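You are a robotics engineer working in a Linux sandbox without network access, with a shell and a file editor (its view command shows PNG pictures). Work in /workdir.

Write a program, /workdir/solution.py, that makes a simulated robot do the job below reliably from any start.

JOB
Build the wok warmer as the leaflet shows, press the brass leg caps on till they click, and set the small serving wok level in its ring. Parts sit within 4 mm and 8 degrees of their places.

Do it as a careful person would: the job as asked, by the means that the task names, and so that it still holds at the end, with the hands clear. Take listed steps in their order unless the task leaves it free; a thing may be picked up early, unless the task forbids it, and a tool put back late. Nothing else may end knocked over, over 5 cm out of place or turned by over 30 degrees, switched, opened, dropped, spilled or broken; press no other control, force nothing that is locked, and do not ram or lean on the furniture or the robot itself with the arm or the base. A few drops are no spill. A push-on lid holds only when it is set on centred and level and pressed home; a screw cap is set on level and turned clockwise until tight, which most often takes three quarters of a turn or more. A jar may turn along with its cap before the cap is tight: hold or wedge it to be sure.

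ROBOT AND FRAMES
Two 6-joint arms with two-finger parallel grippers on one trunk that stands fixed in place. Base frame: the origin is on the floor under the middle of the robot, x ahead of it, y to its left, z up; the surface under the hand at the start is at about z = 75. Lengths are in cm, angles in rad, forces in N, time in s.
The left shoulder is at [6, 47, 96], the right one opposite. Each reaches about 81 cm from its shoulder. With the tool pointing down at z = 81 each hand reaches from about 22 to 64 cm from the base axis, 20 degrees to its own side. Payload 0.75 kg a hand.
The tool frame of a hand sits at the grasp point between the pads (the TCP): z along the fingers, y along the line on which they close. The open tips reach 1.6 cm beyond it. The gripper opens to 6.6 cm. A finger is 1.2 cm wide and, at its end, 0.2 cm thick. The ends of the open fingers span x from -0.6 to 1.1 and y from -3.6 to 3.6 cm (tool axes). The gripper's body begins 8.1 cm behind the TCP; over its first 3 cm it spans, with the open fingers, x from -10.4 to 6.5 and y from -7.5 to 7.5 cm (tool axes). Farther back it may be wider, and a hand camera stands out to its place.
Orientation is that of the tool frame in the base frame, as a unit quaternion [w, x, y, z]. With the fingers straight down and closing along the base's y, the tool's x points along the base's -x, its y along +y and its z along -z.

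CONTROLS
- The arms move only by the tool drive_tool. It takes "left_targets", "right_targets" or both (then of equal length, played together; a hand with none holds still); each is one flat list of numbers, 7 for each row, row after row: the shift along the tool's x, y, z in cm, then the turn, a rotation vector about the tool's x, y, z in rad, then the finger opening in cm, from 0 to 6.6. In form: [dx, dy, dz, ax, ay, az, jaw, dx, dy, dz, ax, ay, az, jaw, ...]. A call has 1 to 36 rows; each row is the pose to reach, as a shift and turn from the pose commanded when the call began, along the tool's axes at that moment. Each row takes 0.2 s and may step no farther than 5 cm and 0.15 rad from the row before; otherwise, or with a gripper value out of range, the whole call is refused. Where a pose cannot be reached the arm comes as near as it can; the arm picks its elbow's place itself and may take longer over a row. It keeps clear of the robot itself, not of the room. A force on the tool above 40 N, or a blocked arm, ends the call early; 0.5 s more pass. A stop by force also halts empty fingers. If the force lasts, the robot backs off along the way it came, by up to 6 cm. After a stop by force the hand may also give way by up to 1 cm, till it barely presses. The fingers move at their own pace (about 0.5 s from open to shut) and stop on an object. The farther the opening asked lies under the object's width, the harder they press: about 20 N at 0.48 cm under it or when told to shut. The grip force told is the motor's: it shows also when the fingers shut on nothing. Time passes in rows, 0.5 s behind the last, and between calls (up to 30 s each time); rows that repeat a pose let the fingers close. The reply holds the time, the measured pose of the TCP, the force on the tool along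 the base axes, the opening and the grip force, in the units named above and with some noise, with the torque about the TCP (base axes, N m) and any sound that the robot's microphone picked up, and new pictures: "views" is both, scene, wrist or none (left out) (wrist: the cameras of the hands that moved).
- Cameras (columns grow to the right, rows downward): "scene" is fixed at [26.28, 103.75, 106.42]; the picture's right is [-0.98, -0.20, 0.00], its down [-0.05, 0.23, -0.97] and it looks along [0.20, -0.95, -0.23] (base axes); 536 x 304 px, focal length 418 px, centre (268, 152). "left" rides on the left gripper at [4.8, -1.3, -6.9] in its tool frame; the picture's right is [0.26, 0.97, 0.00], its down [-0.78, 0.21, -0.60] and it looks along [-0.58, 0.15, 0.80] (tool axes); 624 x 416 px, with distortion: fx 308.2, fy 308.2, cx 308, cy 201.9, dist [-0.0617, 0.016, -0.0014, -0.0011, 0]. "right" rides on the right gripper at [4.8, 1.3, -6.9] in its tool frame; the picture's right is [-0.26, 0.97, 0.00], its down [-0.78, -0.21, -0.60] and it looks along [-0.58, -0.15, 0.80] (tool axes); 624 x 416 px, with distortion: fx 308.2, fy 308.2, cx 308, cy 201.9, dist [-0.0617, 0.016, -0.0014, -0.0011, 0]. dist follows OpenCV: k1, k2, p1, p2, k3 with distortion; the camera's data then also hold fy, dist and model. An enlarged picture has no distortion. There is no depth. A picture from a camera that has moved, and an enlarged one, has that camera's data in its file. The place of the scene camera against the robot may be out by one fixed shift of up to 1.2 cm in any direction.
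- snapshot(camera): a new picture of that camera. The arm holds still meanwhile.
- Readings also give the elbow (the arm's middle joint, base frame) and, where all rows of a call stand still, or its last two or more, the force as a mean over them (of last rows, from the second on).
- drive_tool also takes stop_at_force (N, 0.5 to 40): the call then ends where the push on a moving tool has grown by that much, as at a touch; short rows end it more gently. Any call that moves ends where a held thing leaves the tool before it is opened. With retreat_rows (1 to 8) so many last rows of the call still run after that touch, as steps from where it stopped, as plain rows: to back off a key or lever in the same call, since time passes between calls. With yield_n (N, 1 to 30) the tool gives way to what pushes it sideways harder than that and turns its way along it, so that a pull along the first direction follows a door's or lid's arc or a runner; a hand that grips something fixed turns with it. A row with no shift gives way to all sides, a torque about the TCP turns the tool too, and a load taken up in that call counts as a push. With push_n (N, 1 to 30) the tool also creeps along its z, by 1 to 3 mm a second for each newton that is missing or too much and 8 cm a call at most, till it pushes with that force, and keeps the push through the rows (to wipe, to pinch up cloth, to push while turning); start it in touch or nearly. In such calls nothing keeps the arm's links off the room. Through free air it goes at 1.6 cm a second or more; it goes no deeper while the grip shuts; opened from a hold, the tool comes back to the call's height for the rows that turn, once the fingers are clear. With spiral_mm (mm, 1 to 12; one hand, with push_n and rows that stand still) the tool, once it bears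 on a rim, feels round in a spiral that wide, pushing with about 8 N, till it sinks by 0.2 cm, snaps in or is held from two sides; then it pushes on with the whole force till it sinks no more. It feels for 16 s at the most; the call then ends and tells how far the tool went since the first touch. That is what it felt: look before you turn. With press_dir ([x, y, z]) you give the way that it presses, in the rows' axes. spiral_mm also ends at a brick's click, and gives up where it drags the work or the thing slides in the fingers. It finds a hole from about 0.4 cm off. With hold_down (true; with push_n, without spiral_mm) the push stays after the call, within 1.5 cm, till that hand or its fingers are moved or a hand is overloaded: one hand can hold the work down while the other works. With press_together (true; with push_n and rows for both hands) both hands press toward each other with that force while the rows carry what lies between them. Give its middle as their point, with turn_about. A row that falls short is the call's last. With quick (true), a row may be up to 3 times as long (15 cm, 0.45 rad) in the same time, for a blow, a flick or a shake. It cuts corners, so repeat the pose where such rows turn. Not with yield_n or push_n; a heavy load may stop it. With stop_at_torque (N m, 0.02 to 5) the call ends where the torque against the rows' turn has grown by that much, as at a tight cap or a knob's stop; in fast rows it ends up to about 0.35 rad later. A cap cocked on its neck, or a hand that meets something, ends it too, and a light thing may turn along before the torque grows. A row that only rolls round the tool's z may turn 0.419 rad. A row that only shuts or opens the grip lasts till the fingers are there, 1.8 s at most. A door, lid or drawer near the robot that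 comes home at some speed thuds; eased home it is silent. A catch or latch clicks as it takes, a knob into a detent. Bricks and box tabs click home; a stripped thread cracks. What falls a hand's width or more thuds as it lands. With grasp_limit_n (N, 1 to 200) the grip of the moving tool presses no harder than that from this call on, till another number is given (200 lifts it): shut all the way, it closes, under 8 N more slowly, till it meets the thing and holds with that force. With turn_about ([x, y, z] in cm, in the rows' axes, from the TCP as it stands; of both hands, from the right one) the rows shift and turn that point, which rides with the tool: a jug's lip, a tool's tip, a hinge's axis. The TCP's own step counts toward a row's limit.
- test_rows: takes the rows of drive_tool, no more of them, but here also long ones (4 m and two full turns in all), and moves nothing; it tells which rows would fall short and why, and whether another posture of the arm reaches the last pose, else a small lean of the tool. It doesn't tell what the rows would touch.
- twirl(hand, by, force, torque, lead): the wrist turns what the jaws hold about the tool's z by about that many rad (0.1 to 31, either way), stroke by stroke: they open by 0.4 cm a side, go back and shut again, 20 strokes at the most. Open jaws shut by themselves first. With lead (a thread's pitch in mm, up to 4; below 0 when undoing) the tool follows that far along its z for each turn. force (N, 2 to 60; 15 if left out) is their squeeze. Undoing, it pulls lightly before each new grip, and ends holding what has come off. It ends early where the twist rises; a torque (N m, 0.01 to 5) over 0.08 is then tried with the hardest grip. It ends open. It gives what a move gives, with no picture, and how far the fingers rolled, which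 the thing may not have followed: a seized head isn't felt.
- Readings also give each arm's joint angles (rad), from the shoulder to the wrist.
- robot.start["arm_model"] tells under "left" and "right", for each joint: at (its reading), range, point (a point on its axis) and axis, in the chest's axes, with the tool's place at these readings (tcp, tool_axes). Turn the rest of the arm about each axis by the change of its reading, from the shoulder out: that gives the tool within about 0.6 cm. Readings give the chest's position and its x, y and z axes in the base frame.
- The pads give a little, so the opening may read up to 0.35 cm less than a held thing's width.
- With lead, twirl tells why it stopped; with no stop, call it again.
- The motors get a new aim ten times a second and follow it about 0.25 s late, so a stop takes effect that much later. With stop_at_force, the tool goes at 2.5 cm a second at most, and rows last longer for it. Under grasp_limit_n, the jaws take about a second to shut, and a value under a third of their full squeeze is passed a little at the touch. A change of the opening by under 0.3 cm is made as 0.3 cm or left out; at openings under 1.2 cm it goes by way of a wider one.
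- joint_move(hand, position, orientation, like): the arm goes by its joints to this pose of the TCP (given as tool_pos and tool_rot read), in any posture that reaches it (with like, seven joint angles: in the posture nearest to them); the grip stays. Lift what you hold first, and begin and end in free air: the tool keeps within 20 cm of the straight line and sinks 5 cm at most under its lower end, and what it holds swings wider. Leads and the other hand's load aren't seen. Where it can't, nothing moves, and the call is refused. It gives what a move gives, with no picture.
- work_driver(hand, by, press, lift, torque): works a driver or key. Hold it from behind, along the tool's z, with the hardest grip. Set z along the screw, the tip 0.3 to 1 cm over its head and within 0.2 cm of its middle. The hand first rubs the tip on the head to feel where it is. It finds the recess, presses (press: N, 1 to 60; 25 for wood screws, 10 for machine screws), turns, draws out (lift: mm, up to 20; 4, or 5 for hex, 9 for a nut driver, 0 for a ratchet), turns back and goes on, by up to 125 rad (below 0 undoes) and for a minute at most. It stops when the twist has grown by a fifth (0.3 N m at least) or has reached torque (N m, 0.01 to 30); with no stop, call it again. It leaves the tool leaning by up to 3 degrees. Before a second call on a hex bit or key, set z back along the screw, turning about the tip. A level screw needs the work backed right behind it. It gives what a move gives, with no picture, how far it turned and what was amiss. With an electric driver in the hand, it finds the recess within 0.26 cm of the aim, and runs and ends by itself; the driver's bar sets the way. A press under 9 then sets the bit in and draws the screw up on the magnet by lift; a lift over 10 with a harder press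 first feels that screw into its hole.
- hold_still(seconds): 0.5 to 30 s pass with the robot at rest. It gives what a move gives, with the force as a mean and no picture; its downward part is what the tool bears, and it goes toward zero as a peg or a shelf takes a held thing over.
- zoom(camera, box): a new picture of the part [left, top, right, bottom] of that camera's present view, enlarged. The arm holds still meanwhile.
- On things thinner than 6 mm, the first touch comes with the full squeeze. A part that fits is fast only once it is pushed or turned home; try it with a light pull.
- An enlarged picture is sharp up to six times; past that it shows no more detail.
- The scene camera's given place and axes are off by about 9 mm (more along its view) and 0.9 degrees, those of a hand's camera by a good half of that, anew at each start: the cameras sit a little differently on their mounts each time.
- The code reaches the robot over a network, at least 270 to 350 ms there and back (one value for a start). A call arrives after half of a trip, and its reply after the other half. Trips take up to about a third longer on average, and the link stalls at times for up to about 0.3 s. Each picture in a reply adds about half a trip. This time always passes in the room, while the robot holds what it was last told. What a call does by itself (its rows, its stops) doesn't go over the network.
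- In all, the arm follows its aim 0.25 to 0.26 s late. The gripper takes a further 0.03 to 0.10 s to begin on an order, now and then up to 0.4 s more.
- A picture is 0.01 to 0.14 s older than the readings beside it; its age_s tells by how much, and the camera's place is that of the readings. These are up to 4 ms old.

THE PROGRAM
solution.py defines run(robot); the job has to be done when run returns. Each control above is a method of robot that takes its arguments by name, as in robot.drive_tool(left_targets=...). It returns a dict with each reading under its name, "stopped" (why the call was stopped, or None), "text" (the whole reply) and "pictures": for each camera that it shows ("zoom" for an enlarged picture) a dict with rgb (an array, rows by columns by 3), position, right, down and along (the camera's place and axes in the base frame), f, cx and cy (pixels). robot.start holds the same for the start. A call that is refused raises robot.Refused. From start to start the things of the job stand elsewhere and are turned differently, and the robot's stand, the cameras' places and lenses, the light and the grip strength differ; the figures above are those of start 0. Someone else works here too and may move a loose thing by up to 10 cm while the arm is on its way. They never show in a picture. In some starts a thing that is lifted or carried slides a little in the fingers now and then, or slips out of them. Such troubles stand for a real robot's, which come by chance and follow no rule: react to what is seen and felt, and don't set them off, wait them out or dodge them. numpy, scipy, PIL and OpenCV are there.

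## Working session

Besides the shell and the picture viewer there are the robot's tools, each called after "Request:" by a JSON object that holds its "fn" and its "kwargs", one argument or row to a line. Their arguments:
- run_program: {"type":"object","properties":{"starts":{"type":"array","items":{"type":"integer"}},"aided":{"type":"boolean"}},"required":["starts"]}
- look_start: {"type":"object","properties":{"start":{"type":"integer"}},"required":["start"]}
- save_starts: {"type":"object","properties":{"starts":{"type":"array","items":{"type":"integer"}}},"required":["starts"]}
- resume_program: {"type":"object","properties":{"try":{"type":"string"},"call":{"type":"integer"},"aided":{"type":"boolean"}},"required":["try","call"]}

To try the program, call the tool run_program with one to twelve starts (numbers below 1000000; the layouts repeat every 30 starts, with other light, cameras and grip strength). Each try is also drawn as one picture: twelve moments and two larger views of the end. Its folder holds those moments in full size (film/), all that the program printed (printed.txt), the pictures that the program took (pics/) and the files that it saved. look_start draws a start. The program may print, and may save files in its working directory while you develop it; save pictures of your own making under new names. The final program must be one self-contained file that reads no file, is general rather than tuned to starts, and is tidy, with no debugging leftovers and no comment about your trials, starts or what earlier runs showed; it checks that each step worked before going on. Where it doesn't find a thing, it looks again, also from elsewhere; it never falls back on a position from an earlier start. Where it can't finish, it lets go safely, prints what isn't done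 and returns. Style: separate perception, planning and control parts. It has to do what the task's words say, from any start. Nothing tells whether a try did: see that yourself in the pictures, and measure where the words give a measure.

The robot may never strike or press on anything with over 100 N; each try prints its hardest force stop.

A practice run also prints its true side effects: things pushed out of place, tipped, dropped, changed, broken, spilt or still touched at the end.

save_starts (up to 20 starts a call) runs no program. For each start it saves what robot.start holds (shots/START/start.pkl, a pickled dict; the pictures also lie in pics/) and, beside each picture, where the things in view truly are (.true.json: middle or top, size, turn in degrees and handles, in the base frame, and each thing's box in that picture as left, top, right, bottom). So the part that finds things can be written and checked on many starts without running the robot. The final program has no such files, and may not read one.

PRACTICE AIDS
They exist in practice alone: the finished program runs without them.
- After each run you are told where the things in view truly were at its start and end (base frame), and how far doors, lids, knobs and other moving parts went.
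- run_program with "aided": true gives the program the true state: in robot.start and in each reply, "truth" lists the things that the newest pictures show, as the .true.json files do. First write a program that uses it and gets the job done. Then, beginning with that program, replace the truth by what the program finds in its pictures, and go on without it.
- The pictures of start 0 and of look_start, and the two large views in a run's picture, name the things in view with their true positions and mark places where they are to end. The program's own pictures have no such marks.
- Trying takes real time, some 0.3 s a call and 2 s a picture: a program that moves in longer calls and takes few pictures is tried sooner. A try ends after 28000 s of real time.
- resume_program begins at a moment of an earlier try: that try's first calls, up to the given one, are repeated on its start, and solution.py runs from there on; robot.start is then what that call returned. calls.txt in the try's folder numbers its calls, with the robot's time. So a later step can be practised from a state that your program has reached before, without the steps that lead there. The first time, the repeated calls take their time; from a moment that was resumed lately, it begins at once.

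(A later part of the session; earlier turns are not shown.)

```bash
cd /workdir; wc -l src/*.py; cat src/90_job.py
```

```text
    11 src/00_header.py
   154 src/10_geometry.py
   115 src/20_kinematics.py
   123 src/30_solids.py
   294 src/40_shapes.py
   189 src/50_vision.py
    85 src/52_search.py
   148 src/55_calibration.py
   182 src/60_control.py
   272 src/70_world.py
   126 src/72_grips.py
   269 src/74_planner.py
   242 src/75_scout.py
   168 src/76_inspector.py
   289 src/80_worker.py
   156 src/90_job.py
  2823 total
# ----------------------------------------------------------------------------
# The job
# ----------------------------------------------------------------------------

class Unfinished(Exception):
    """A step has failed time after time."""


class Job:
    TRIES = 12

    def __init__(self, robot):
        self.rig, self.world = Rig(robot), World()
        self.scout = Scout(self.rig, self.world)
        self.inspector = Inspector(self.rig, self.world, self.scout)
        self.planner = Planner(self.rig, self.world)
        self.worker = Worker(self.rig, self.world, self.scout, self.inspector)
        self.setbacks = 0

    def persist(self, step, *arguments):
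        """Repeats a step until it has gone through, each time setting right first what the last try has left."""
        for self.setbacks in range(self.TRIES):
            try:
                self.set_right()
                return step(*arguments)
            except (Trouble, self.rig.robot.Refused, np.linalg.LinAlgError) as trouble:
                reason = self.note(trouble)
        raise Unfinished(reason)

    def note(self, trouble):
        return str(trouble)

    def set_right(self):
        """Takes a loaded hand into the clear and finds what is lost."""
        world = self.world
        if world.hold:
            self.worker.back_off()
        if world.base and world.base.lost:
            self.calibrate(self.rig.other(world.hold.arm) if world.hold else self.inspector.nearest_arm(world.base.centre), 0)
        for thing in [thing for thing in world.things if thing.lost]:
            world.things.remove(thing)
            self.inspector.find(thing.shape, thing.centre, len(world.all_of(thing.shape)) + 1)

    def calibrate(self, arm, count):
        self.scout.park(self.rig.other(arm))
        self.scout.calibrate(arm, count)

    def survey(self):
        self.scout.park(self.rig.left)
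        self.world.forget_parts()
        views, centre = self.scout.survey(), self.world.boards[0].centre
        self.inspector.confirm(self.scout.search(CAP, views, centre[:2], PARTS_BOARD.half + 11, CAP.restings(), 6), 4, [])
        if len(self.world.all_of(CAP)) < 4:
            self.inspector.find(CAP, centre, 4)

    def bring_base_near(self):
        for _ in range(4):
            drag = self.planner.drag(self.setbacks)
            if drag is None or self.setbacks > 3:
                return
            self.worker.draw(drag)
            self.scout.seek_base(drag.arm)

    def get_ready(self):
        """Calibrates, finds the parts and draws the base near; finds them anew if that has taught more about the arm."""
        left, right = self.rig.arms
        for arm, count in ((left, 8), (right, 7), (left, 0)):
            self.persist(self.calibrate, arm, count)
        self.persist(self.survey)
        middle = self.world.boards[0].centre
        joints = right.chain.joints(view_pose(right.chain, middle, 28, 0.0, 0.1))
        seen_at = apply(inverse(right.chain.camera(joints)), middle)
        self.persist(self.bring_base_near)
        for arm, count in ((left, 0), (right, 4)):
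            self.persist(self.calibrate, arm, count)
        if np.linalg.norm(apply(right.chain.camera(joints), seen_at) - middle) > 0.25:
            self.persist(self.survey)

    def candidates(self, shape, place):
        """The loose parts that may go to a place, known well enough to be taken; one that lies there already comes first."""
        world = self.world
        if not world.loose(shape):
            self.inspector.find(shape, world.boards[shape in (RING, WOK)].centre, len(world.all_of(shape)) + 1)
        for thing in world.loose(shape):
            if not thing.studied and (tilt_of(thing.pose) > 0.1 or shape is WOK) and not self.inspector.study(thing):
                raise Lost(thing)
        centre = apply(place.pose, shape.middle)
        return [thing for thing in world.loose(shape) if np.linalg.norm(thing.centre - centre) < 2.5] or world.loose(shape)

    def next_move(self, shape, place):
        """The cheapest move toward the place; stray parts are cleared away before those that are still in their racks."""
        things = self.candidates(shape, place)
        moves = [self.planner.transfer(thing, place, self.setbacks) for thing in things]
        if any(moves):
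            return min(filter(None, moves), key=lambda move: (not move.thing.studied, move.cost))
        nudge = next(filter(None, map(self.planner.nudge, things)), None)
        if nudge:
            self.worker.nudge(nudge)
        for thing in things:
            thing.lost = True
        raise Trouble(f"no hand can bring a {shape.name} to its place")

    def mount(self, shape, place):
        for _ in range(3):
            hold = self.world.hold
            if hold:
                move = self.planner.outlet(hold, [place] * (hold.deliveries < 2))
            else:
                move = self.next_move(shape, place)
                self.worker.take(move)
            self.worker.deliver(move)
            if move.place is place:
                self.worker.check(move, slant=0.11 if self.setbacks < 3 else 0.135)
                return move.thing
        raise Trouble(f"the {shape.name} gets no nearer to its place")

    def press(self, cap, clicks):
        """A cap that has clicked as it was set on is pressed too, but more gently."""
        self.worker.press(*self.planner.press(cap, self.setbacks), most=28 if self.rig.clicks == clicks else 16)
        if self.rig.clicks == clicks:
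            raise Trouble("a cap has not clicked")

    def build(self):
        for shape in DESIGN:
            for place in self.planner.places(shape):
                if self.planner.is_vacant(place, shape):
                    clicks = self.rig.clicks
                    thing = self.persist(self.mount, shape, place)
                    if shape is CAP:
                        self.persist(self.press, thing, clicks)

    def finish(self):
        """Puts down what a hand still holds, and takes both hands away."""
        for _ in range(3):
            with suppress(Trouble, self.rig.robot.Refused):
                if self.world.hold:
                    self.worker.back_off()
                if self.world.hold:
                    self.worker.deliver(self.planner.outlet(self.world.hold, []))
                for arm in self.rig.arms:
                    self.scout.park(arm)
                return

    def undone(self):
        missing = {shape: len(poses) - sum(thing.mounted for thing in self.world.all_of(shape)) for shape, (_, poses) in DESIGN.items()}
        return ", ".join(f"{shape.name} ({count})" for shape, count in missing.items() if count)


def run(robot):
    job = Job(robot)
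    try:
        job.get_ready()
        job.build()
    except Unfinished as reason:
        print(f"Not finished, because {reason}. Not mounted: {job.undone()}.")
    job.finish()
```

```bash
cd /workdir; cat src/76_inspector.py
```

```text
# ----------------------------------------------------------------------------
# Looking closely: at a part before it is taken, and at its place while it goes in
# ----------------------------------------------------------------------------

class Lost(Trouble):
    """A thing is not where it was believed to be."""

    def __init__(self, thing):
        super().__init__(f"the {thing.shape.name} is not where it was")
        thing.lost = True


class Inspector:
    """Measures single things from close by."""

    ASTRAY = freedom(0.3, (0.008, 0.008, 0.015))  # how far the base may seem off in a calibrated view
    UNMODELLED = freedom(0.02, 0.002)

    def __init__(self, rig, world, scout):
        self.rig, self.world, self.scout = rig, world, scout

    def nearest_arm(self, point):
        return min(self.rig.arms, key=lambda arm: level_distance(point, arm.chain.shoulder))

    def close_view(self, arm, thing):
        return self.rig.enlarge(arm, thing.cloud, 1.2) if thing.shape.size < 2 else self.rig.look(arm)

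    def inspect(self, arm, thing):
        """Sharpens the pose of a thing from where the hand waits to take it."""
        view = self.close_view(arm, thing)
        tilt = 0.08 if 0.1 < tilt_of(thing.pose) < 3.0 else 0.012
        twists = freedom((0.3, 0.3, 0.2), (tilt, tilt, 0.05), pivot=thing.centre, origin=thing.pose[:3, 3])
        fit = fit_shape(thing.shape, [view], thing.pose, twists, self.world.solids(thing))
        if fit.support < 0.42:
            raise Lost(thing)
        thing.pose = fit.pose
        return fit

    def look_closely(self, thing):
        """Views of a thing from near by: from two sides, unless it is so small that it must lie on the floor."""
        shape, arm, solids = thing.shape, self.nearest_arm(thing.centre), self.world.solids(thing)
        points, radial, views = thinned(thing.cloud, 40), azimuth(thing.centre - arm.chain.shoulder), []

        def flaw(T):
            eye = (T @ arm.chain.mount)[:3, 3]
            side_on = shape in (HOLDER, CELL, COLLAR) and abs(unit(eye - thing.centre) @ thing.pose[:3, 2]) < 0.55
            return max(hidden(solids, eye, points).mean(), 0.5 * side_on)

        self.scout.park(self.rig.other(arm))
        for facing, pitch in ((0.0, 0.1),) if shape is CAP else ((0.0, 0.35), (0.5, -0.2)):
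            wish = thing.centre, 16 + 1.5 * shape.size, radial + facing, pitch
            self.scout.go(arm, (T for most in (0.1, 0.35, 1.0) for T in self.scout.stances(arm, *wish)
                                if arm.chain.slack(T) > 0 and flaw(T) <= most))
            views.append(self.close_view(arm, thing))
        return views

    def study(self, thing):
        """Finds out exactly how a thing lies; tells whether it is there at all."""
        shape, views, solids = thing.shape, self.look_closely(thing), self.world.solids(thing)
        doubt = 0.17 + 0.06 * shape.size, max(0.15 / shape.size ** 0.5, 0.08)
        guesses = [thing.pose @ pose(shape.middle) @ turned @ pose(-shape.middle) for turned in shape.lookalikes()]
        for _ in range(2):
            fits = [fit_shape(shape, views, T, freedom(*doubt, pivot=apply(T, shape.middle), origin=T[:3, 3]), solids) for T in guesses]
            fits = [fit for fit in fits if not is_belied(shape, fit.pose, views)]
            if not fits:
                return False
            fit = best_of(fits)
            guesses = [fit.pose]
        cloud = apply(fit.pose, shape.cloud)
        sunk = (self.world.floor(cloud, -0.4) - cloud[:, 2]).max()
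        thing.pose, thing.studied = raised(fit.pose, np.clip(sunk, 0, 0.5)), True
        return fit.support > {CAP: 0.6, LEG: 0.5}.get(shape, 0.42) and self.world.has_room_for(thing)

    def find_handles(self, wok):
        """Turns the wok about its axis to where views from above show its handles; from the side they hardly show."""
        centred = wok.pose
        if not self.study(wok):
            raise Lost(wok)
        wok.pose = frame(centred[:3, 3], centred[:3, 2], wok.pose[:3, 0])

    def confirm(self, things, count, ghosts):
        """Adds those of the things that a close look bears out, until the world has `count` of their shape; the others are ghosts."""
        for thing in things:
            if len(self.world.all_of(thing.shape)) < count:
                self.world.things.append(thing)
                spot = thing.centre
                if not self.study(thing):
                    self.world.things.remove(thing)
                    ghosts.append(spot)

    def find(self, shape, near, count):
        """Looks in ever wider circles round a point until the world has `count` things of this shape."""
        world, scout, views, ghosts = self.world, self.scout, [], []
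        for reach, offsets in ((14, [(-7, -6), (-7, 6), (6, -6), (6, 6)]), (32, grid((-16, 0, 16), (-20, 0, 20))),
                               (70, grid((-12, 10), (-56, -38, 38, 56)))):
            spots = np.clip(near[:2] + np.array(offsets), (world.front + 4, world.right + 6), (world.back - 6, world.left - 6))
            for spot in sorted(np.unique(spots, axis=0), key=lambda spot: spot[1]):
                arm = self.nearest_arm(spot)
                scout.park(self.rig.other(arm))
                views.append(scout.look_at(arm, (*spot, TABLE + 1), 28))
            scout.follow_boards(views)
            tries = count - len(world.all_of(shape)) + 2
            for search in (lambda: scout.berthed(shape, views),
                           lambda: scout.search(shape, views, near[:2], reach, shape.restings(), tries, ghosts),
                           lambda: scout.search_perches(shape, views, near, tries, ghosts)):
                self.confirm(search(), count, ghosts)
                if len(world.all_of(shape)) >= count:
                    return
        raise Trouble(f"a {shape.name} is nowhere to be seen")

    def watch(self, arm, thing, goal, end, anew):
        """Sets the arm's camera to see the thing go to its goal, while the other hand works at tool pose `end`.

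        With `anew` it looks from another side than it does now.
        """
        worker, shape = self.rig.other(arm), thing.shape
        points = apply(raised(goal, 1.0), thinned(shape.cloud, 30))
        target = 0.6 * points.mean(0) + 0.4 * self.world.base.centre
        radial = azimuth(target - arm.chain.shoulder)
        poses = np.array([view_pose(arm.chain, target, distance + shape.size / 2, radial + facing, pitch) for distance, facing, pitch
                          in grid((23, 28, 34), np.linspace(-1.5, 1.5, 13), (0, 0.3, 0.55, 0.8))])
        busy = np.vstack([arm_balls(worker.chain, q) for q in worker.chain.joints(np.array(
            [worker.pose, end, raised(end, 3), end @ shift(z=-Options.BACK)]))])
        solids = moved(raised(end, 1.0), Hand.solids(worker.opening)) + self.world.solids(thing)
        own_ray, last_ray = (unit((T @ chain.mount)[:3, 3] - target) for T, chain in ((end, worker.chain), (arm.pose, arm.chain)))
        choices = []
        for T in poses[arm.chain.slack(poses) > 0.1]:
            q, eye = arm.chain.joints(T), (T @ arm.chain.mount)[:3, 3]
            if balls_gap(arm_balls(arm.chain, q), busy) > 3.0:
                ray = unit(eye - target)
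                alike = 1.2 * (ray @ own_ray) ** 2 + 3 * anew * (ray @ last_ray) ** 2
                choices.append((3 * hidden(solids, eye, points).mean() + alike + ray[2] ** 2 + (abs(ray @ end[:3, 1]) - 0.6) ** 2
                                + np.linalg.norm(eye - target) / 25 + 0.1 * np.abs(q - arm.q).max(), T))
        self.scout.go(arm, [T for _, T in sorted(choices, key=lambda choice: choice[0])])

    def overview(self, arm, thing):
        """A picture that the base, all on it and the thing just fill."""
        return self.rig.enlarge(arm, np.vstack([other.cloud for other in self.world.things if other.mounted or other is thing]), 0.8)

    def anchor(self, views):
        """Sets the cameras of these views right by the base in them."""
        world = self.world
        fits = [world.fit_base(view, world.base.pose, self.ASTRAY) for view in views]
        best = best_of(fits)
        if best.support < 0.4 or best.count < 60:
            raise Lost(world.base)
        slip = difference(best.pose, world.base.pose)
        if np.linalg.norm(slip[:2]) > 0.5 or abs(slip[5]) > 0.025:
            world.place_base(levelled(best.pose))
        for view, fit in zip(views, fits):
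            information = np.linalg.inv(self.ASTRAY @ self.ASTRAY.T)
            if fit.support > 0.4:
                view.correct(world.base.pose @ inverse(fit.pose))
                information += fit.information
            spread = np.linalg.inv(information) + self.UNMODELLED ** 2
            view.play = transfer(world.base.pose[:3, 3], view.eye) @ np.linalg.cholesky(spread)

    def gauge(self, thing, views, twists):
        """Measures a thing near its believed pose, and farther afield only if it doesn't show well there."""
        best = None
        for scale in (1, 3, 8):
            fit = fit_shape(thing.shape, views, thing.pose, scale * twists, self.world.solids(thing))
            if best is None or fit.support > best.support + 0.04:
                best = fit
            if best.support > 0.66:
                break
        thing.pose = best.pose
        return best
```

```bash
cd /workdir; cat src/74_planner.py
```

```text
# ----------------------------------------------------------------------------
# Planning: how a part gets to its place, and the base within reach
# ----------------------------------------------------------------------------

RING_LEVEL = Base.FLOOR + 7.8

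# The leaflet's steps in their order: for each kind of part, how deep it goes in and its poses on the base.
DESIGN = {
    HOLDER: (0.6, [shift(z=Base.FLOOR)]),
    CELL: (2.3, [shift(z=Base.FLOOR + 0.3)]),
    COLLAR: (0.9, [shift(z=Base.FLOOR + 0.3 + CELL.height - 0.9)]),
    PLATE: (1.06, [raised(T, Base.FLOOR) for T in Base.SLOTS]),
    LEG: (1.2, [shift(x, y, Base.FLOOR) for x, y in Base.SOCKETS]),
    RING: (1.6, [shift(z=RING_LEVEL)]),
    CAP: (1.0, [shift(x, y, RING_LEVEL + RING.height) for x, y in Base.SOCKETS]),
    WOK: (1.0, [shift(z=RING_LEVEL + RING.height - 0.92)]),
}


@dataclass
class Move:
    """One arm meets a part at tool pose `start` and leaves it at tool pose `end`."""

    arm: Arm
    thing: Thing
    grips: Grips
    start: np.ndarray
    end: np.ndarray


@dataclass
class Transfer(Move):
    place: Place
    cost: float


@dataclass
class Nudge(Move):
    on_top: bool  # whether the fingertips press on the part to take it along


@dataclass
class Drag:
    """One arm grips a socket at tool pose `start` and draws the base along `way`."""

    arm: Arm
    start: np.ndarray
    way: np.ndarray
    length: float


class Planner:
    def __init__(self, rig, world):
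        self.rig, self.world = rig, world
        self.random = np.random.default_rng(0)

    def shuffled(self, grips, setbacks):
        return grips.costs + 0.5 * setbacks * self.random.random(len(grips.costs))

    def places(self, shape):
        """Where the parts of this shape belong. The farthest come first, so that the nearer ones can serve as stopovers.

        If it is in easy reach, the last slot is one that runs toward the parts board, because in such a one a fallen
        plate can be set right.
        """
        mouth, poses = DESIGN[shape]

        def distance(place):
            return level_distance(place.pose[:3, 3], self.rig.right.chain.shoulder)

        places = sorted((Place(T, mouth, self.world.base) for T in poses), key=distance, reverse=True)
        if shape is PLATE and distance(places[1]) < 67:
            places.append(places.pop(1))
        return places

    def is_vacant(self, place, shape):
        return all(level_distance(place.pose[:3, 3], thing.pose[:3, 3]) > 1.5 for thing in self.world.all_of(shape) if thing.mounted)

    def free_spots(self, thing):
        """Clear, flat spots: one handy for each arm, and one for both."""
        span = [board.pose[1, 3] for board in self.world.boards]
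        spots = grid(np.arange(self.world.front + 5, self.world.back - 10, 1.5), np.arange(min(span) - 10, max(span), 1.5), (0,))
        spots[:, 2] = self.world.floor(spots)
        room = thing.shape.size + 1.5
        flat = np.ptp(self.world.floor(spots[:, None] + circle(room, 12)[0]), axis=1) == 0
        clear = self.world.obstacles(thing).tree.query(spots + 0.5 * UP)[0] > room + 1
        spots = spots[flat & clear]
        strains = [np.abs(level_distance(spots, arm.chain.shoulder) - 44) for arm in self.rig.arms]
        return [spots[strain.argmin()] for strain in (*strains, np.maximum(*strains)) if len(spots)]

    def stopovers(self, thing):
        """Places where the part may be set down to be taken afresh: in its sockets or slots, or on a free spot."""
        shape = thing.shape
        places = [place for place in (self.places(shape) if shape in (LEG, PLATE) else [])
                  if all(level_distance(place.pose[:3, 3], other.centre) > 1.5 for other in self.world.all_of(shape))]
        if shape is PLATE:
            places += [Place(place.local @ shape.resting(turn_y(a)), place.mouth, place.base)
                       for place in places for a in (-np.pi / 2, np.pi / 2)]
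        restings = {LEG: LEG.lying(), PLATE: PLATE.lying(), RING: list(turns_about_z(16)[:4]), WOK: WOK.standing()}
        return places + [Place(pose(spot) @ resting) for spot in self.free_spots(thing)
                         for resting in restings.get(shape) or shape.restings()]

    def transfer(self, thing, goal, setbacks=0):
        """The next move of a part toward its goal, by way of as few stopovers as will do; None if there is no way.

        After setbacks the grips are shuffled, so that one that has failed isn't tried over and over.
        """
        obstacles = self.world.obstacles(thing)
        costs = {grips: self.shuffled(grips, setbacks) for grips in GRIPS[thing.shape]}

        def options(T, open_wide=True):
            return [Options(arm, grips, T, obstacles, grips.opening if open_wide else grips.release)
                    for grips in costs for arm in self.rig.arms]

        def cheapest(firsts, stations):
            best = None
            for place, seconds, onward in stations:
                for first, second in zip(firsts, seconds):
                    usable = ~first.grips.rough | (tilt_of(place.pose) > 1)
                    grip, cost = best_grip(np.where(usable, costs[first.grips] + onward, np.inf), first, second,
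                                           below=best.cost if best else np.inf)
                    if grip is not None:
                        best = Transfer(first.arm, thing, first.grips, first.best_tool(grip), second.best_tool(grip), place, cost)
            return best

        starts, stations = options(aligned(thing)), [(goal, options(goal.pose, open_wide=False), 0.0)]
        move = cheapest(starts, stations)
        if move or all(best_grip(start.grips.costs, start)[0] is None for start in starts):
            return move
        spare = [(place, options(place.pose)) for place in self.stopovers(thing)]
        while stations and not move:
            onward = [cheapest(there, stations) for _, there in spare]
            stations = [(*stopover, 20 + step.cost) for stopover, step in zip(spare, onward) if step]
            spare = [stopover for stopover, step in zip(spare, onward) if not step]
            move = cheapest(starts, stations)
        return move

    def ways_out(self, thing):
        """Level shifts that would take a part into the open without its having to climb, the best first."""
        world, cloud, lengths = self.world, thinned(thing.cloud, 300), np.arange(0, 12.1, 0.5)
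        heights, fixed = (world.terrain(thing.centre, 23, thing, *loose) for loose in ((), world.loose(CAP)))
        around = grid(*[np.arange(-8, 8.1, 0.5) + c for c in thing.centre[:2]], (0,))
        gaps = cKDTree(cloud[:, :2]).query(around[:, :2])[0]
        around, weights = around[gaps < 3], np.exp(-gaps[gaps < 3] / 1.2)
        found = []
        for angle in (np.arange(36) + self.random.random()) * np.pi / 18:
            shifts = lengths[:, None, None] * heading(angle)
            under = fixed(cloud + shifts)
            highest = np.minimum.accumulate(under.max(1))[:, None]
            rubbing = (under > np.minimum(cloud[:, 2], highest) + 0.45).mean(1)
            free = np.logical_and.accumulate((rubbing < np.minimum.accumulate(rubbing) + 0.02)
                                             & world.contains(thing.centre + 1.5 * shifts[:, 0]))
            level = np.quantile(under, 0.2, axis=1)[:, None]
            crowding = (heights(around + shifts) > level + 0.3) @ weights / weights.sum()
            scores = np.where(free & (lengths > 1.6), crowding + 0.002 * crowding.cumsum() + 0.0007 * lengths, np.inf)
            if np.isfinite(scores.min()):
                found.append((scores.min(), shifts[scores.argmin(), 0]))
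        return [way for _, way in sorted(found, key=lambda pair: pair[0])[:12]]

    def touches(self, thing, way):
        """Points from which fingertips can shift a part along a way, each with the gap to it: on top of a flat one, else behind it."""
        axes = frame(thing.centre * (1, 1, 0), UP, way)
        local = apply(inverse(axes), thing.cloud)
        low, high = local[:, 2].min(), local[:, 2].max()
        if thing.shape is PLATE and high - low < 3.5:
            for ahead in (0.6, 0.0, 1.5, -1.2):
                yield axes @ shift(ahead, 0, local[level_distance(local, (ahead, 0)) < 0.6, 2].max()), 0.0
        for side, level in grid(np.array([0, -0.45, 0.45, -0.85, 0.85]) * local[:, 1].max(), (low, max(high - 0.45, low))):
            met = local[(np.abs(local[:, 1] - side) < 0.6) & (local[:, 2] > level)]
            if len(met):
                yield axes @ shift(met[:, 0].min() - 0.9, side, level), 0.9

    def nudge(self, thing):
        """A stroke of the shut fingertips that gets a part out of a corner; None if there is none."""
        others, everything = self.world.obstacles(thing), self.world.obstacles()
        for way in self.ways_out(thing):
            for touch, gap in self.touches(thing, way):
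                for arm in sorted(self.rig.arms, key=lambda arm: level_distance(thing.centre, arm.chain.shoulder)):
                    options = Options(arm, NUDGES, touch, everything if gap else others, 0.0)
                    grip, _ = best_grip(NUDGES.costs, options)
                    if grip is not None:
                        start = options.best_tool(grip)
                        path = straight(start, pose(way + gap * unit(way)) @ start, 0.5)
                        clear = [arm.chain.slack(T) > 0.02 and others.hand(raised(T, Grips.HOVER), 0.0) > 0.05 for T in path]
                        count = np.logical_and.accumulate(clear).sum()
                        if count > 0.6 * len(path):
                            return Nudge(arm, thing, NUDGES, start, path[count - 1], on_top=not gap)
        return None

    def outlet(self, hold, goals):
        """A move of the held part, just as it sits in the hand: to one of the goals, else back, else to any free spot."""
        thing, grips = hold.thing, hold.grips
        held = Grips(thing.shape, grips.width, grips.opening, [(inverse(hold.in_hand), 0.0)], grips.shallow)
        as_it_is = [Place(pose(spot + height * UP) @ thing.shape.resting(turned @ thing.pose)) for height in (0, 0.7, 1.5, 3)
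                    for spot in self.free_spots(thing) for turned in turns_about_z(8)]
        obstacles = self.world.obstacles(thing)
        for place in goals + ([hold.origin] + self.stopovers(thing)) * (hold.deliveries < 4) + as_it_is:
            ends = Options(hold.arm, held, place.pose, obstacles, grips.release)
            if best_grip(held.costs, ends)[0] is not None:
                return Transfer(hold.arm, thing, grips, hold.arm.pose, ends.best_tool(0), place, 0.0)
        raise Trouble(f"there is no place to put the {thing.shape.name} down")

    def press(self, cap, setbacks=0):
        """The arm that is to press the cap with its shut fingertips, and its tool pose at the touch."""
        found = []
        for arm in self.rig.arms:
            options = Options(arm, PRESSES, cap.pose, self.world.obstacles(cap), 0.0)
            grip, cost = best_grip(self.shuffled(PRESSES, 4 * setbacks), options)
            if grip is not None:
                found.append((cost, arm, options.best_tool(grip)))
        if not found:
            raise Trouble("no hand can reach a cap to press it")
        return min(found, key=lambda choice: choice[0])[1:]

    def awkwardness(self, centres):
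        """How badly a base at these centres lies for the arms."""
        left, right = (level_distance(centres, arm.chain.shoulder) for arm in self.rig.arms)
        return np.maximum(right - 53, 0) + 0.5 * np.maximum(left - 55, 0)

    def draws(self, centre, room):
        """(arm, way, ends) of the straight draws of the base from here. An arm is strong only toward its shoulder."""
        for arm in self.rig.arms:
            for angle in azimuth(arm.chain.shoulder - centre) + np.linspace(-0.36, 0.36, 7):
                lengths = np.arange(1, 15)
                ends = centre + lengths[:, None] * heading(angle)
                clear = np.logical_and.accumulate(room(ends) > np.minimum(0.9, room(centre[None]) - 0.1) + 0.05 * lengths)
                if clear[1]:
                    yield arm, heading(angle), ends[clear][1:]

    def drag(self, setbacks=0):
        """The next draw that brings the base nearer to the arms, or None if none is worth while."""
        base = self.world.base
        centre, points = base.pose[:3, 3], self.world.obstacles(base).points
        tree = cKDTree(points[level_distance(points, centre) > Base.RADIUS - 0.5, :2])

        def room(centres):
            return np.minimum(tree.query(centres[:, :2])[0], centres[:, 0] - self.world.front + 1) - Base.RADIUS

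        choices = []
        for arm, way, ends in self.draws(centre, room):
            for end in ends:
                later = [self.awkwardness(second).min() + 1.5 for _, _, second in self.draws(end, room)]
                cost = min([self.awkwardness(end), *later]) + 0.1 * self.awkwardness(end)
                choices.append((cost, arm, way, level_distance(end, centre)))
        options = {arm: Options(arm, SOCKET_GRIPS, base.pose, self.world.obstacles(), SOCKET_GRIPS.opening) for arm in self.rig.arms}
        tools = base.pose @ SOCKET_GRIPS.poses
        for cost, arm, way, length in sorted(choices, key=lambda choice: choice[0]):
            if cost > 1.1 * self.awkwardness(centre) - 2.2:
                break
            leading = unit((tools[:, :3, 3] - centre) * (1, 1, 0)) @ way
            usable = (leading > 0.4) & (arm.chain.slack(pose(length * way) @ tools) > 0.05)
            grip, _ = best_grip(self.shuffled(SOCKET_GRIPS, setbacks) + np.where(usable, 6 * (1 - leading), np.inf), options[arm])
            if grip is not None:
                return Drag(arm, tools[grip], way, length)
        return None


def like(goal, T, shape):
    """Of the poses in which the shape looks as it does at `goal`, the one nearest to T."""
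    if shape.FOLD == Turned.FOLD:
        return frame(goal[:3, 3], goal[:3, 2], T[:3, 0])
    return max(goal @ shape.symmetries, key=lambda same: same[:3, 0] @ T[:3, 0])


def aligned(thing):
    """The thing's pose; a round part is turned so that its x axis points up the slope."""
    if thing.shape.FOLD < Turned.FOLD or tilt_of(thing.pose) < 0.05:
        return thing.pose
    return frame(thing.pose[:3, 3], thing.pose[:3, 2], UP)
```

```bash
cd /workdir; cat src/80_worker.py
```

```text
# ----------------------------------------------------------------------------
# Control: taking parts, setting them in, pressing caps and drawing the base
# ----------------------------------------------------------------------------

def fits_grip(arm, width):
    """Whether the fingers stand as they do on something this wide."""
    return max(width - 0.45, 0.08) < arm.opening < width + 0.3


def is_at(thing, place, height=0.33, slant=0.11):
    miss = difference(thing.pose, like(place.pose, thing.pose, thing.shape))
    return np.linalg.norm(miss[:2]) < 0.34 and -0.33 < miss[2] < height and np.linalg.norm(miss[3:]) < slant


class Worker:
    """Carries out the planner's moves, checking each of them."""

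    TIPS = np.array([Hand.TIP_X, 0.0, Hand.TIP_Z - 0.5])

    def __init__(self, rig, world, scout, inspector):
        self.rig, self.world, self.scout, self.inspector = rig, world, scout, inspector

    def enter(self, arm, T, way, least):
        """Takes the hand to a pose in the clear, at least so far from T along `way`; the other hand makes room if need be."""
        router = Router(self.world, arm)
        doorway = router.doorway(T, way, least)
        spare = min(balls_gap(arm_balls(arm.chain, q), router.other) for q in arm.chain.joints(np.array([T, doorway])))
        path = router.route(doorway) if spare > 3 else None
        if path:
            return arm.move(path)
        self.scout.park(self.rig.other(arm))
        self.scout.travel(arm, [Router(self.world, arm).doorway(T, way, least)])

    def leave(self, arm, way, least):
        arm.slide(Router(self.world, arm).doorway(arm.pose, way, least))

    def face(self, arm, T, opening):
        """Brings the open hand to just behind the pose T."""
        arm.jaw = opening
        self.enter(arm, T, -T[:3, 2], Options.BACK)
        arm.slide(T @ shift(z=-Options.BACK))

    def approach(self, arm, T):
        """Goes on to the pose T, carefully enough to tell if the fingers are held up."""
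        arm.slide(T @ shift(z=-2.4))
        arm.settle(T @ shift(z=-1.7), self.TIPS)
        arm.creep(T @ shift(z=-0.8), self.TIPS)
        if arm.settle(T, self.TIPS, within=0.22, blocked=0.7) > 0.45:
            self.leave(arm, -T[:3, 2], Options.BACK)
            raise Trouble("a finger has met something")

    def clasp(self, arm, T, grips):
        """Goes on to the pose T and shuts the hand."""
        self.approach(arm, raised(T, grips.hover))
        if grips.shallow:
            arm.push(raised(T, -0.15), -3 * UP)
        arm.grip(0)
        if not fits_grip(arm, grips.width):
            self.let_go(arm, grips.opening)
            raise Trouble("the fingers have shut on the wrong thing")

    def let_go(self, arm, opening):
        arm.relax()
        arm.grip(opening)
        self.world.hold = None
        self.leave(arm, -arm.pose[:3, 2], Options.BACK)

    def draw(self, drag):
        """Slides the base over the table by one of its sockets."""
        arm, base = drag.arm, self.world.base
        grip = inverse(base.pose) @ drag.start
        self.scout.park(self.rig.other(arm))
        self.face(arm, drag.start, SOCKET_GRIPS.opening)
        fit = self.world.fit_base(self.rig.look(arm), base.pose, freedom(0.3, 0.01))
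        if fit.support < 0.38:
            raise Lost(base)
        self.clasp(arm, fit.pose @ grip, SOCKET_GRIPS)
        origin, force, gone = arm.pose, 9.0, 0.0
        while gone < drag.length - 0.8 and force < 30 and arm.opening > 1.5:
            spin = turn_z(yaw_of(arm.pose) - yaw_of(origin))
            ahead = pose(origin[:3, 3] + (gone + 0.5) * drag.way, (spin @ origin)[:3, :3])
            if arm.push(ahead, force * drag.way):
                break
            step = (arm.pose[:3, 3] - origin[:3, 3]) @ drag.way - gone
            gone, force = gone + step, force + (2 if step < 0.7 else -1.5 if step > 1.5 else 0)
        self.world.place_base(pose((arm.pose - origin)[:3, 3] * (1, 1, 0)) @ base.pose)
        base.lost = True
        self.let_go(arm, SOCKET_GRIPS.opening)

    def meet(self, move):
        """Brings the hand before a part; gives the move's first tool pose as a look from there corrects it."""
        thing, believed = move.thing, move.thing.pose
        self.face(move.arm, move.start, move.grips.opening)
        self.inspector.inspect(move.arm, thing)
        return like(thing.pose, believed, thing.shape) @ inverse(believed) @ move.start

    def nudge(self, move):
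        """Strokes a part along, the fingertips following what they rest on up and down; they give up where it sticks."""
        arm, thing = move.arm, move.thing
        start = pose(self.meet(move)[:3, 3], move.start[:3, :3])
        force = -(5 if move.on_top else 2) * UP
        self.approach(arm, raised(start, 0.4 if move.on_top else Grips.HOVER))
        for T in [start, start, *straight(start, start @ inverse(move.start) @ move.end, 0.9)]:
            if move.on_top:
                T = raised(T, arm.pose[2, 3] - T[2, 3] - 0.1)
            if arm.push(T, force) or level_distance(arm.pose[:3, 3], T[:3, 3]) > 1.0:
                break
        thing.pose, thing.lost = pose((arm.pose - start)[:3, 3]) @ thing.pose, True
        arm.relax()
        self.leave(arm, UP, 3.0)

    def take(self, move):
        arm, thing, grips = move.arm, move.thing, move.grips
        start = self.meet(move)
        self.clasp(arm, start, grips)
        racked = thing.shape in (LEG, PLATE) and np.ptp(thing.cloud[:, 2]) > 5.4
        self.world.hold = Hold(arm, thing, grips, inverse(start) @ thing.pose, Place(thing.pose, 1.2 * racked))
        arm.slide(raised(arm.pose, 1.6), pace=0.15)
        self.leave(arm, UP, 1.5)

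    def feel(self):
        """Makes sure that the held part is still between the fingers."""
        hold = self.world.hold
        hold.follow()
        if not fits_grip(hold.arm, hold.grips.width):
            raise Trouble(f"the {hold.thing.shape.name} has slipped")

    def watch(self, place, anew):
        hold, end = self.world.hold, self.tool_at(place)
        self.inspector.watch(self.rig.other(hold.arm), hold.thing, end @ hold.in_hand, end, anew)

    def measure(self, place, looseness, thorough=False):
        """Finds out how the part sits in the hand. Over the base the other hand looks too; from two sides if `thorough`."""
        self.feel()
        hold = self.world.hold
        arm, thing, watcher = hold.arm, hold.thing, self.rig.other(hold.arm)
        earlier = []
        if thorough and place.base:
            earlier, then = [self.inspector.overview(watcher, thing)], arm.pose
            self.watch(place, anew=True)
        views = [self.rig.look(arm)]
        if place.base:
            views += [self.inspector.overview(watcher, thing)] + earlier
            self.inspector.anchor(views)
        for view in earlier:
            view.correct(arm.pose @ inverse(then))
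        hold.follow()
        tips, believed = apply(arm.pose, self.TIPS), thing.pose
        twists = freedom((0.25, 0.2, 0.25), (0.03, 0.08, 0.03), arm.pose, pivot=tips, origin=thing.pose[:3, 3])
        if self.inspector.gauge(thing, views, looseness * twists).support < 0.35:
            if place.base:
                raise Trouble(f"the {thing.shape.name} can't be made out in the hand")
            hold.follow()
        if thing.shape is WOK:  # the fingers keep their place on its rim
            thing.pose = thing.pose @ turn_z(azimuth(apply(inverse(thing.pose), tips)) - azimuth(apply(inverse(believed), tips)))
        hold.in_hand = inverse(arm.pose) @ thing.pose

    def tool_at(self, place):
        """The tool pose that has the held part at its place; where room is short, the part may stay a little aslant."""
        hold = self.world.hold
        arm, thing, obstacles = hold.arm, hold.thing, self.world.obstacles(hold.thing)
        goal = like(place.pose, thing.pose, thing.shape)
        slant = np.cross(goal[:3, 2], thing.pose[:3, 2])
        slant *= min(1, min(0.12, 0.3 / thing.shape.size) / (np.linalg.norm(slant) + 1e-9))
        for share in (0, 0.5, 1):
            T = twisted(goal, np.r_[0, 0, 0, share * slant]) @ inverse(hold.in_hand)
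            if arm.chain.slack(T) > -0.03 and obstacles.hand(T, arm.opening) > -0.1 - hold.grips.hover:
                return T
        raise Trouble(f"the {thing.shape.name} sits badly in the hand")

    def lower(self, place, hover, heights=()):
        """Brings the part exactly to `hover` over its place, then down by steps; tells how high the hand stays."""
        hold, end = self.world.hold, self.tool_at(place)
        arm, point, lever = hold.arm, hold.in_hand[:3, 3], max(3.3, hold.thing.shape.size)
        if hover:
            arm.settle(raised(end, hover), point, lever)
        for height in heights:
            arm.creep(raised(end, height), point, lever, free=height > place.mouth)
        return (apply(arm.pose, point) - apply(end, point))[2]

    def line_up(self, place):
        """Brings the part to just over its place."""
        arm, end = self.world.hold.arm, self.tool_at(place)
        arm.slide(raised(end, max(arm.pose[2, 3] - end[2, 3], place.mouth + 1.8)))
        arm.slide(raised(end, place.mouth + 1.3))
        self.lower(place, place.mouth + 0.75)

    def thread(self, place):
        """Lowers the part a little way into its counterpart; tells whether all of its underside has gone in."""
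        self.measure(place, 0.5, thorough=True)
        self.lower(place, place.mouth + 0.4, place.mouth + np.array([0.12, -0.2, -0.55]))
        self.measure(place, 0.4)
        thing = self.world.hold.thing
        levels = apply(like(place.pose, thing.pose, thing.shape), thing.shape.cloud)[:, 2]
        to_go = (thing.cloud[:, 2] - levels)[levels < levels.min() + 0.05]
        return to_go.max() < place.mouth - 0.15 and is_at(thing, place, place.mouth)

    def seat(self, place):
        """Takes the part down the rest of the way; tells whether the hand got there. A cap slides down its pin by itself."""
        arm, end = self.world.hold.arm, self.tool_at(place)
        if self.world.hold.thing.shape is CAP and place.base:
            self.lower(place, None, [0.3])
            arm.relax()
            return self.lower(place, None) < 0.7
        height = self.lower(place, None, [-0.1])
        for force in (3, 7):
            if height > 0.12:
                arm.push(end, -force * UP)
                height = self.lower(place, None)
        return height < 0.3

    def lift(self, height):
        arm = self.world.hold.arm
        arm.relax()
        arm.slide(raised(arm.pose, height), pace=0.15)

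    def insert(self, place):
        for _ in range(3):
            self.measure(place, 1.0)
            self.line_up(place)
            if self.thread(place) and self.seat(place):
                return
            self.lift(place.mouth + 1.8 - self.lower(place, None))
        raise Trouble(f"the {self.world.hold.thing.shape.name} does not go in")

    def deliver(self, move):
        """Sets the held part down at the place of the move."""
        hold, place = self.world.hold, move.place
        arm, thing = hold.arm, hold.thing
        hold.deliveries += 1
        self.feel()
        self.enter(arm, move.end, UP, place.mouth + 2.5)
        self.feel()
        if place.base:
            self.watch(place, anew=False)
        if place.mouth:
            self.insert(place)
        else:
            self.line_up(place)
            self.lower(place, None, [0.3, -0.1])
        hold.follow()
        self.let_go(arm, hold.grips.release)

    def check(self, move, slant):
        """Makes sure that the part has stayed in its place without the hand."""
        thing = move.thing
        views = [self.rig.look(move.arm), self.inspector.overview(self.rig.other(move.arm), thing)]
        self.inspector.anchor(views)
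        if self.inspector.gauge(thing, views, freedom(0.15, 0.03)).support < 0.4:
            raise Lost(thing)
        if thing.shape is WOK:
            self.inspector.find_handles(thing)
        if not is_at(thing, move.place, slant=slant):
            raise Trouble(f"the {thing.shape.name} has not stayed in its place")
        thing.pose, thing.mounted = like(move.place.pose, thing.pose, thing.shape), True

    def press(self, arm, T, most):
        """Presses down with the shut fingertips from the tool pose T, ever harder up to `most`, until it clicks."""
        world, tip, clicks = self.world, np.array([Hand.TIP_X, 0.0, Hand.TIP_Z]), self.rig.clicks
        self.face(arm, T, 0.0)
        fit = world.fit_base(self.rig.look(arm), world.base.pose, Inspector.ASTRAY)
        if fit.support < 0.4:
            raise Lost(world.base)
        T = fit.pose @ inverse(world.base.pose) @ T
        arm.slide(raised(T, 1.3))
        arm.settle(raised(T, 0.7), tip)
        for height in (0.3, -0.1):
            arm.creep(raised(T, height), tip, free=False)
        target = apply(T, tip)
        for force in range(4, most + 1, 3):
            drift = apply(arm.pose, tip) - target
            if self.rig.clicks > clicks or np.linalg.norm(drift) > 0.8:
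                break
            T = shift(-0.7 * drift[0], -0.7 * drift[1]) @ T
            if arm.push(T, -force * UP):
                break
        arm.relax()
        self.leave(arm, UP, 2.0)

    def back_off(self):
        """Takes a hand that has run into trouble up into the clear. A part that has slipped is looked for along the way that it came."""
        hold = self.world.hold
        hold.follow()
        if fits_grip(hold.arm, hold.grips.width):
            hold.arm.relax()
            return self.leave(hold.arm, UP, 1.5)
        came = (hold.thing.pose - hold.origin.pose)[:3, 3] * (1, 1, 0)
        hold.thing.pose, hold.thing.lost = pose(-unit(came) * min(np.linalg.norm(came) / 2, 6)) @ hold.thing.pose, True
        self.let_go(hold.arm, hold.grips.opening)
```

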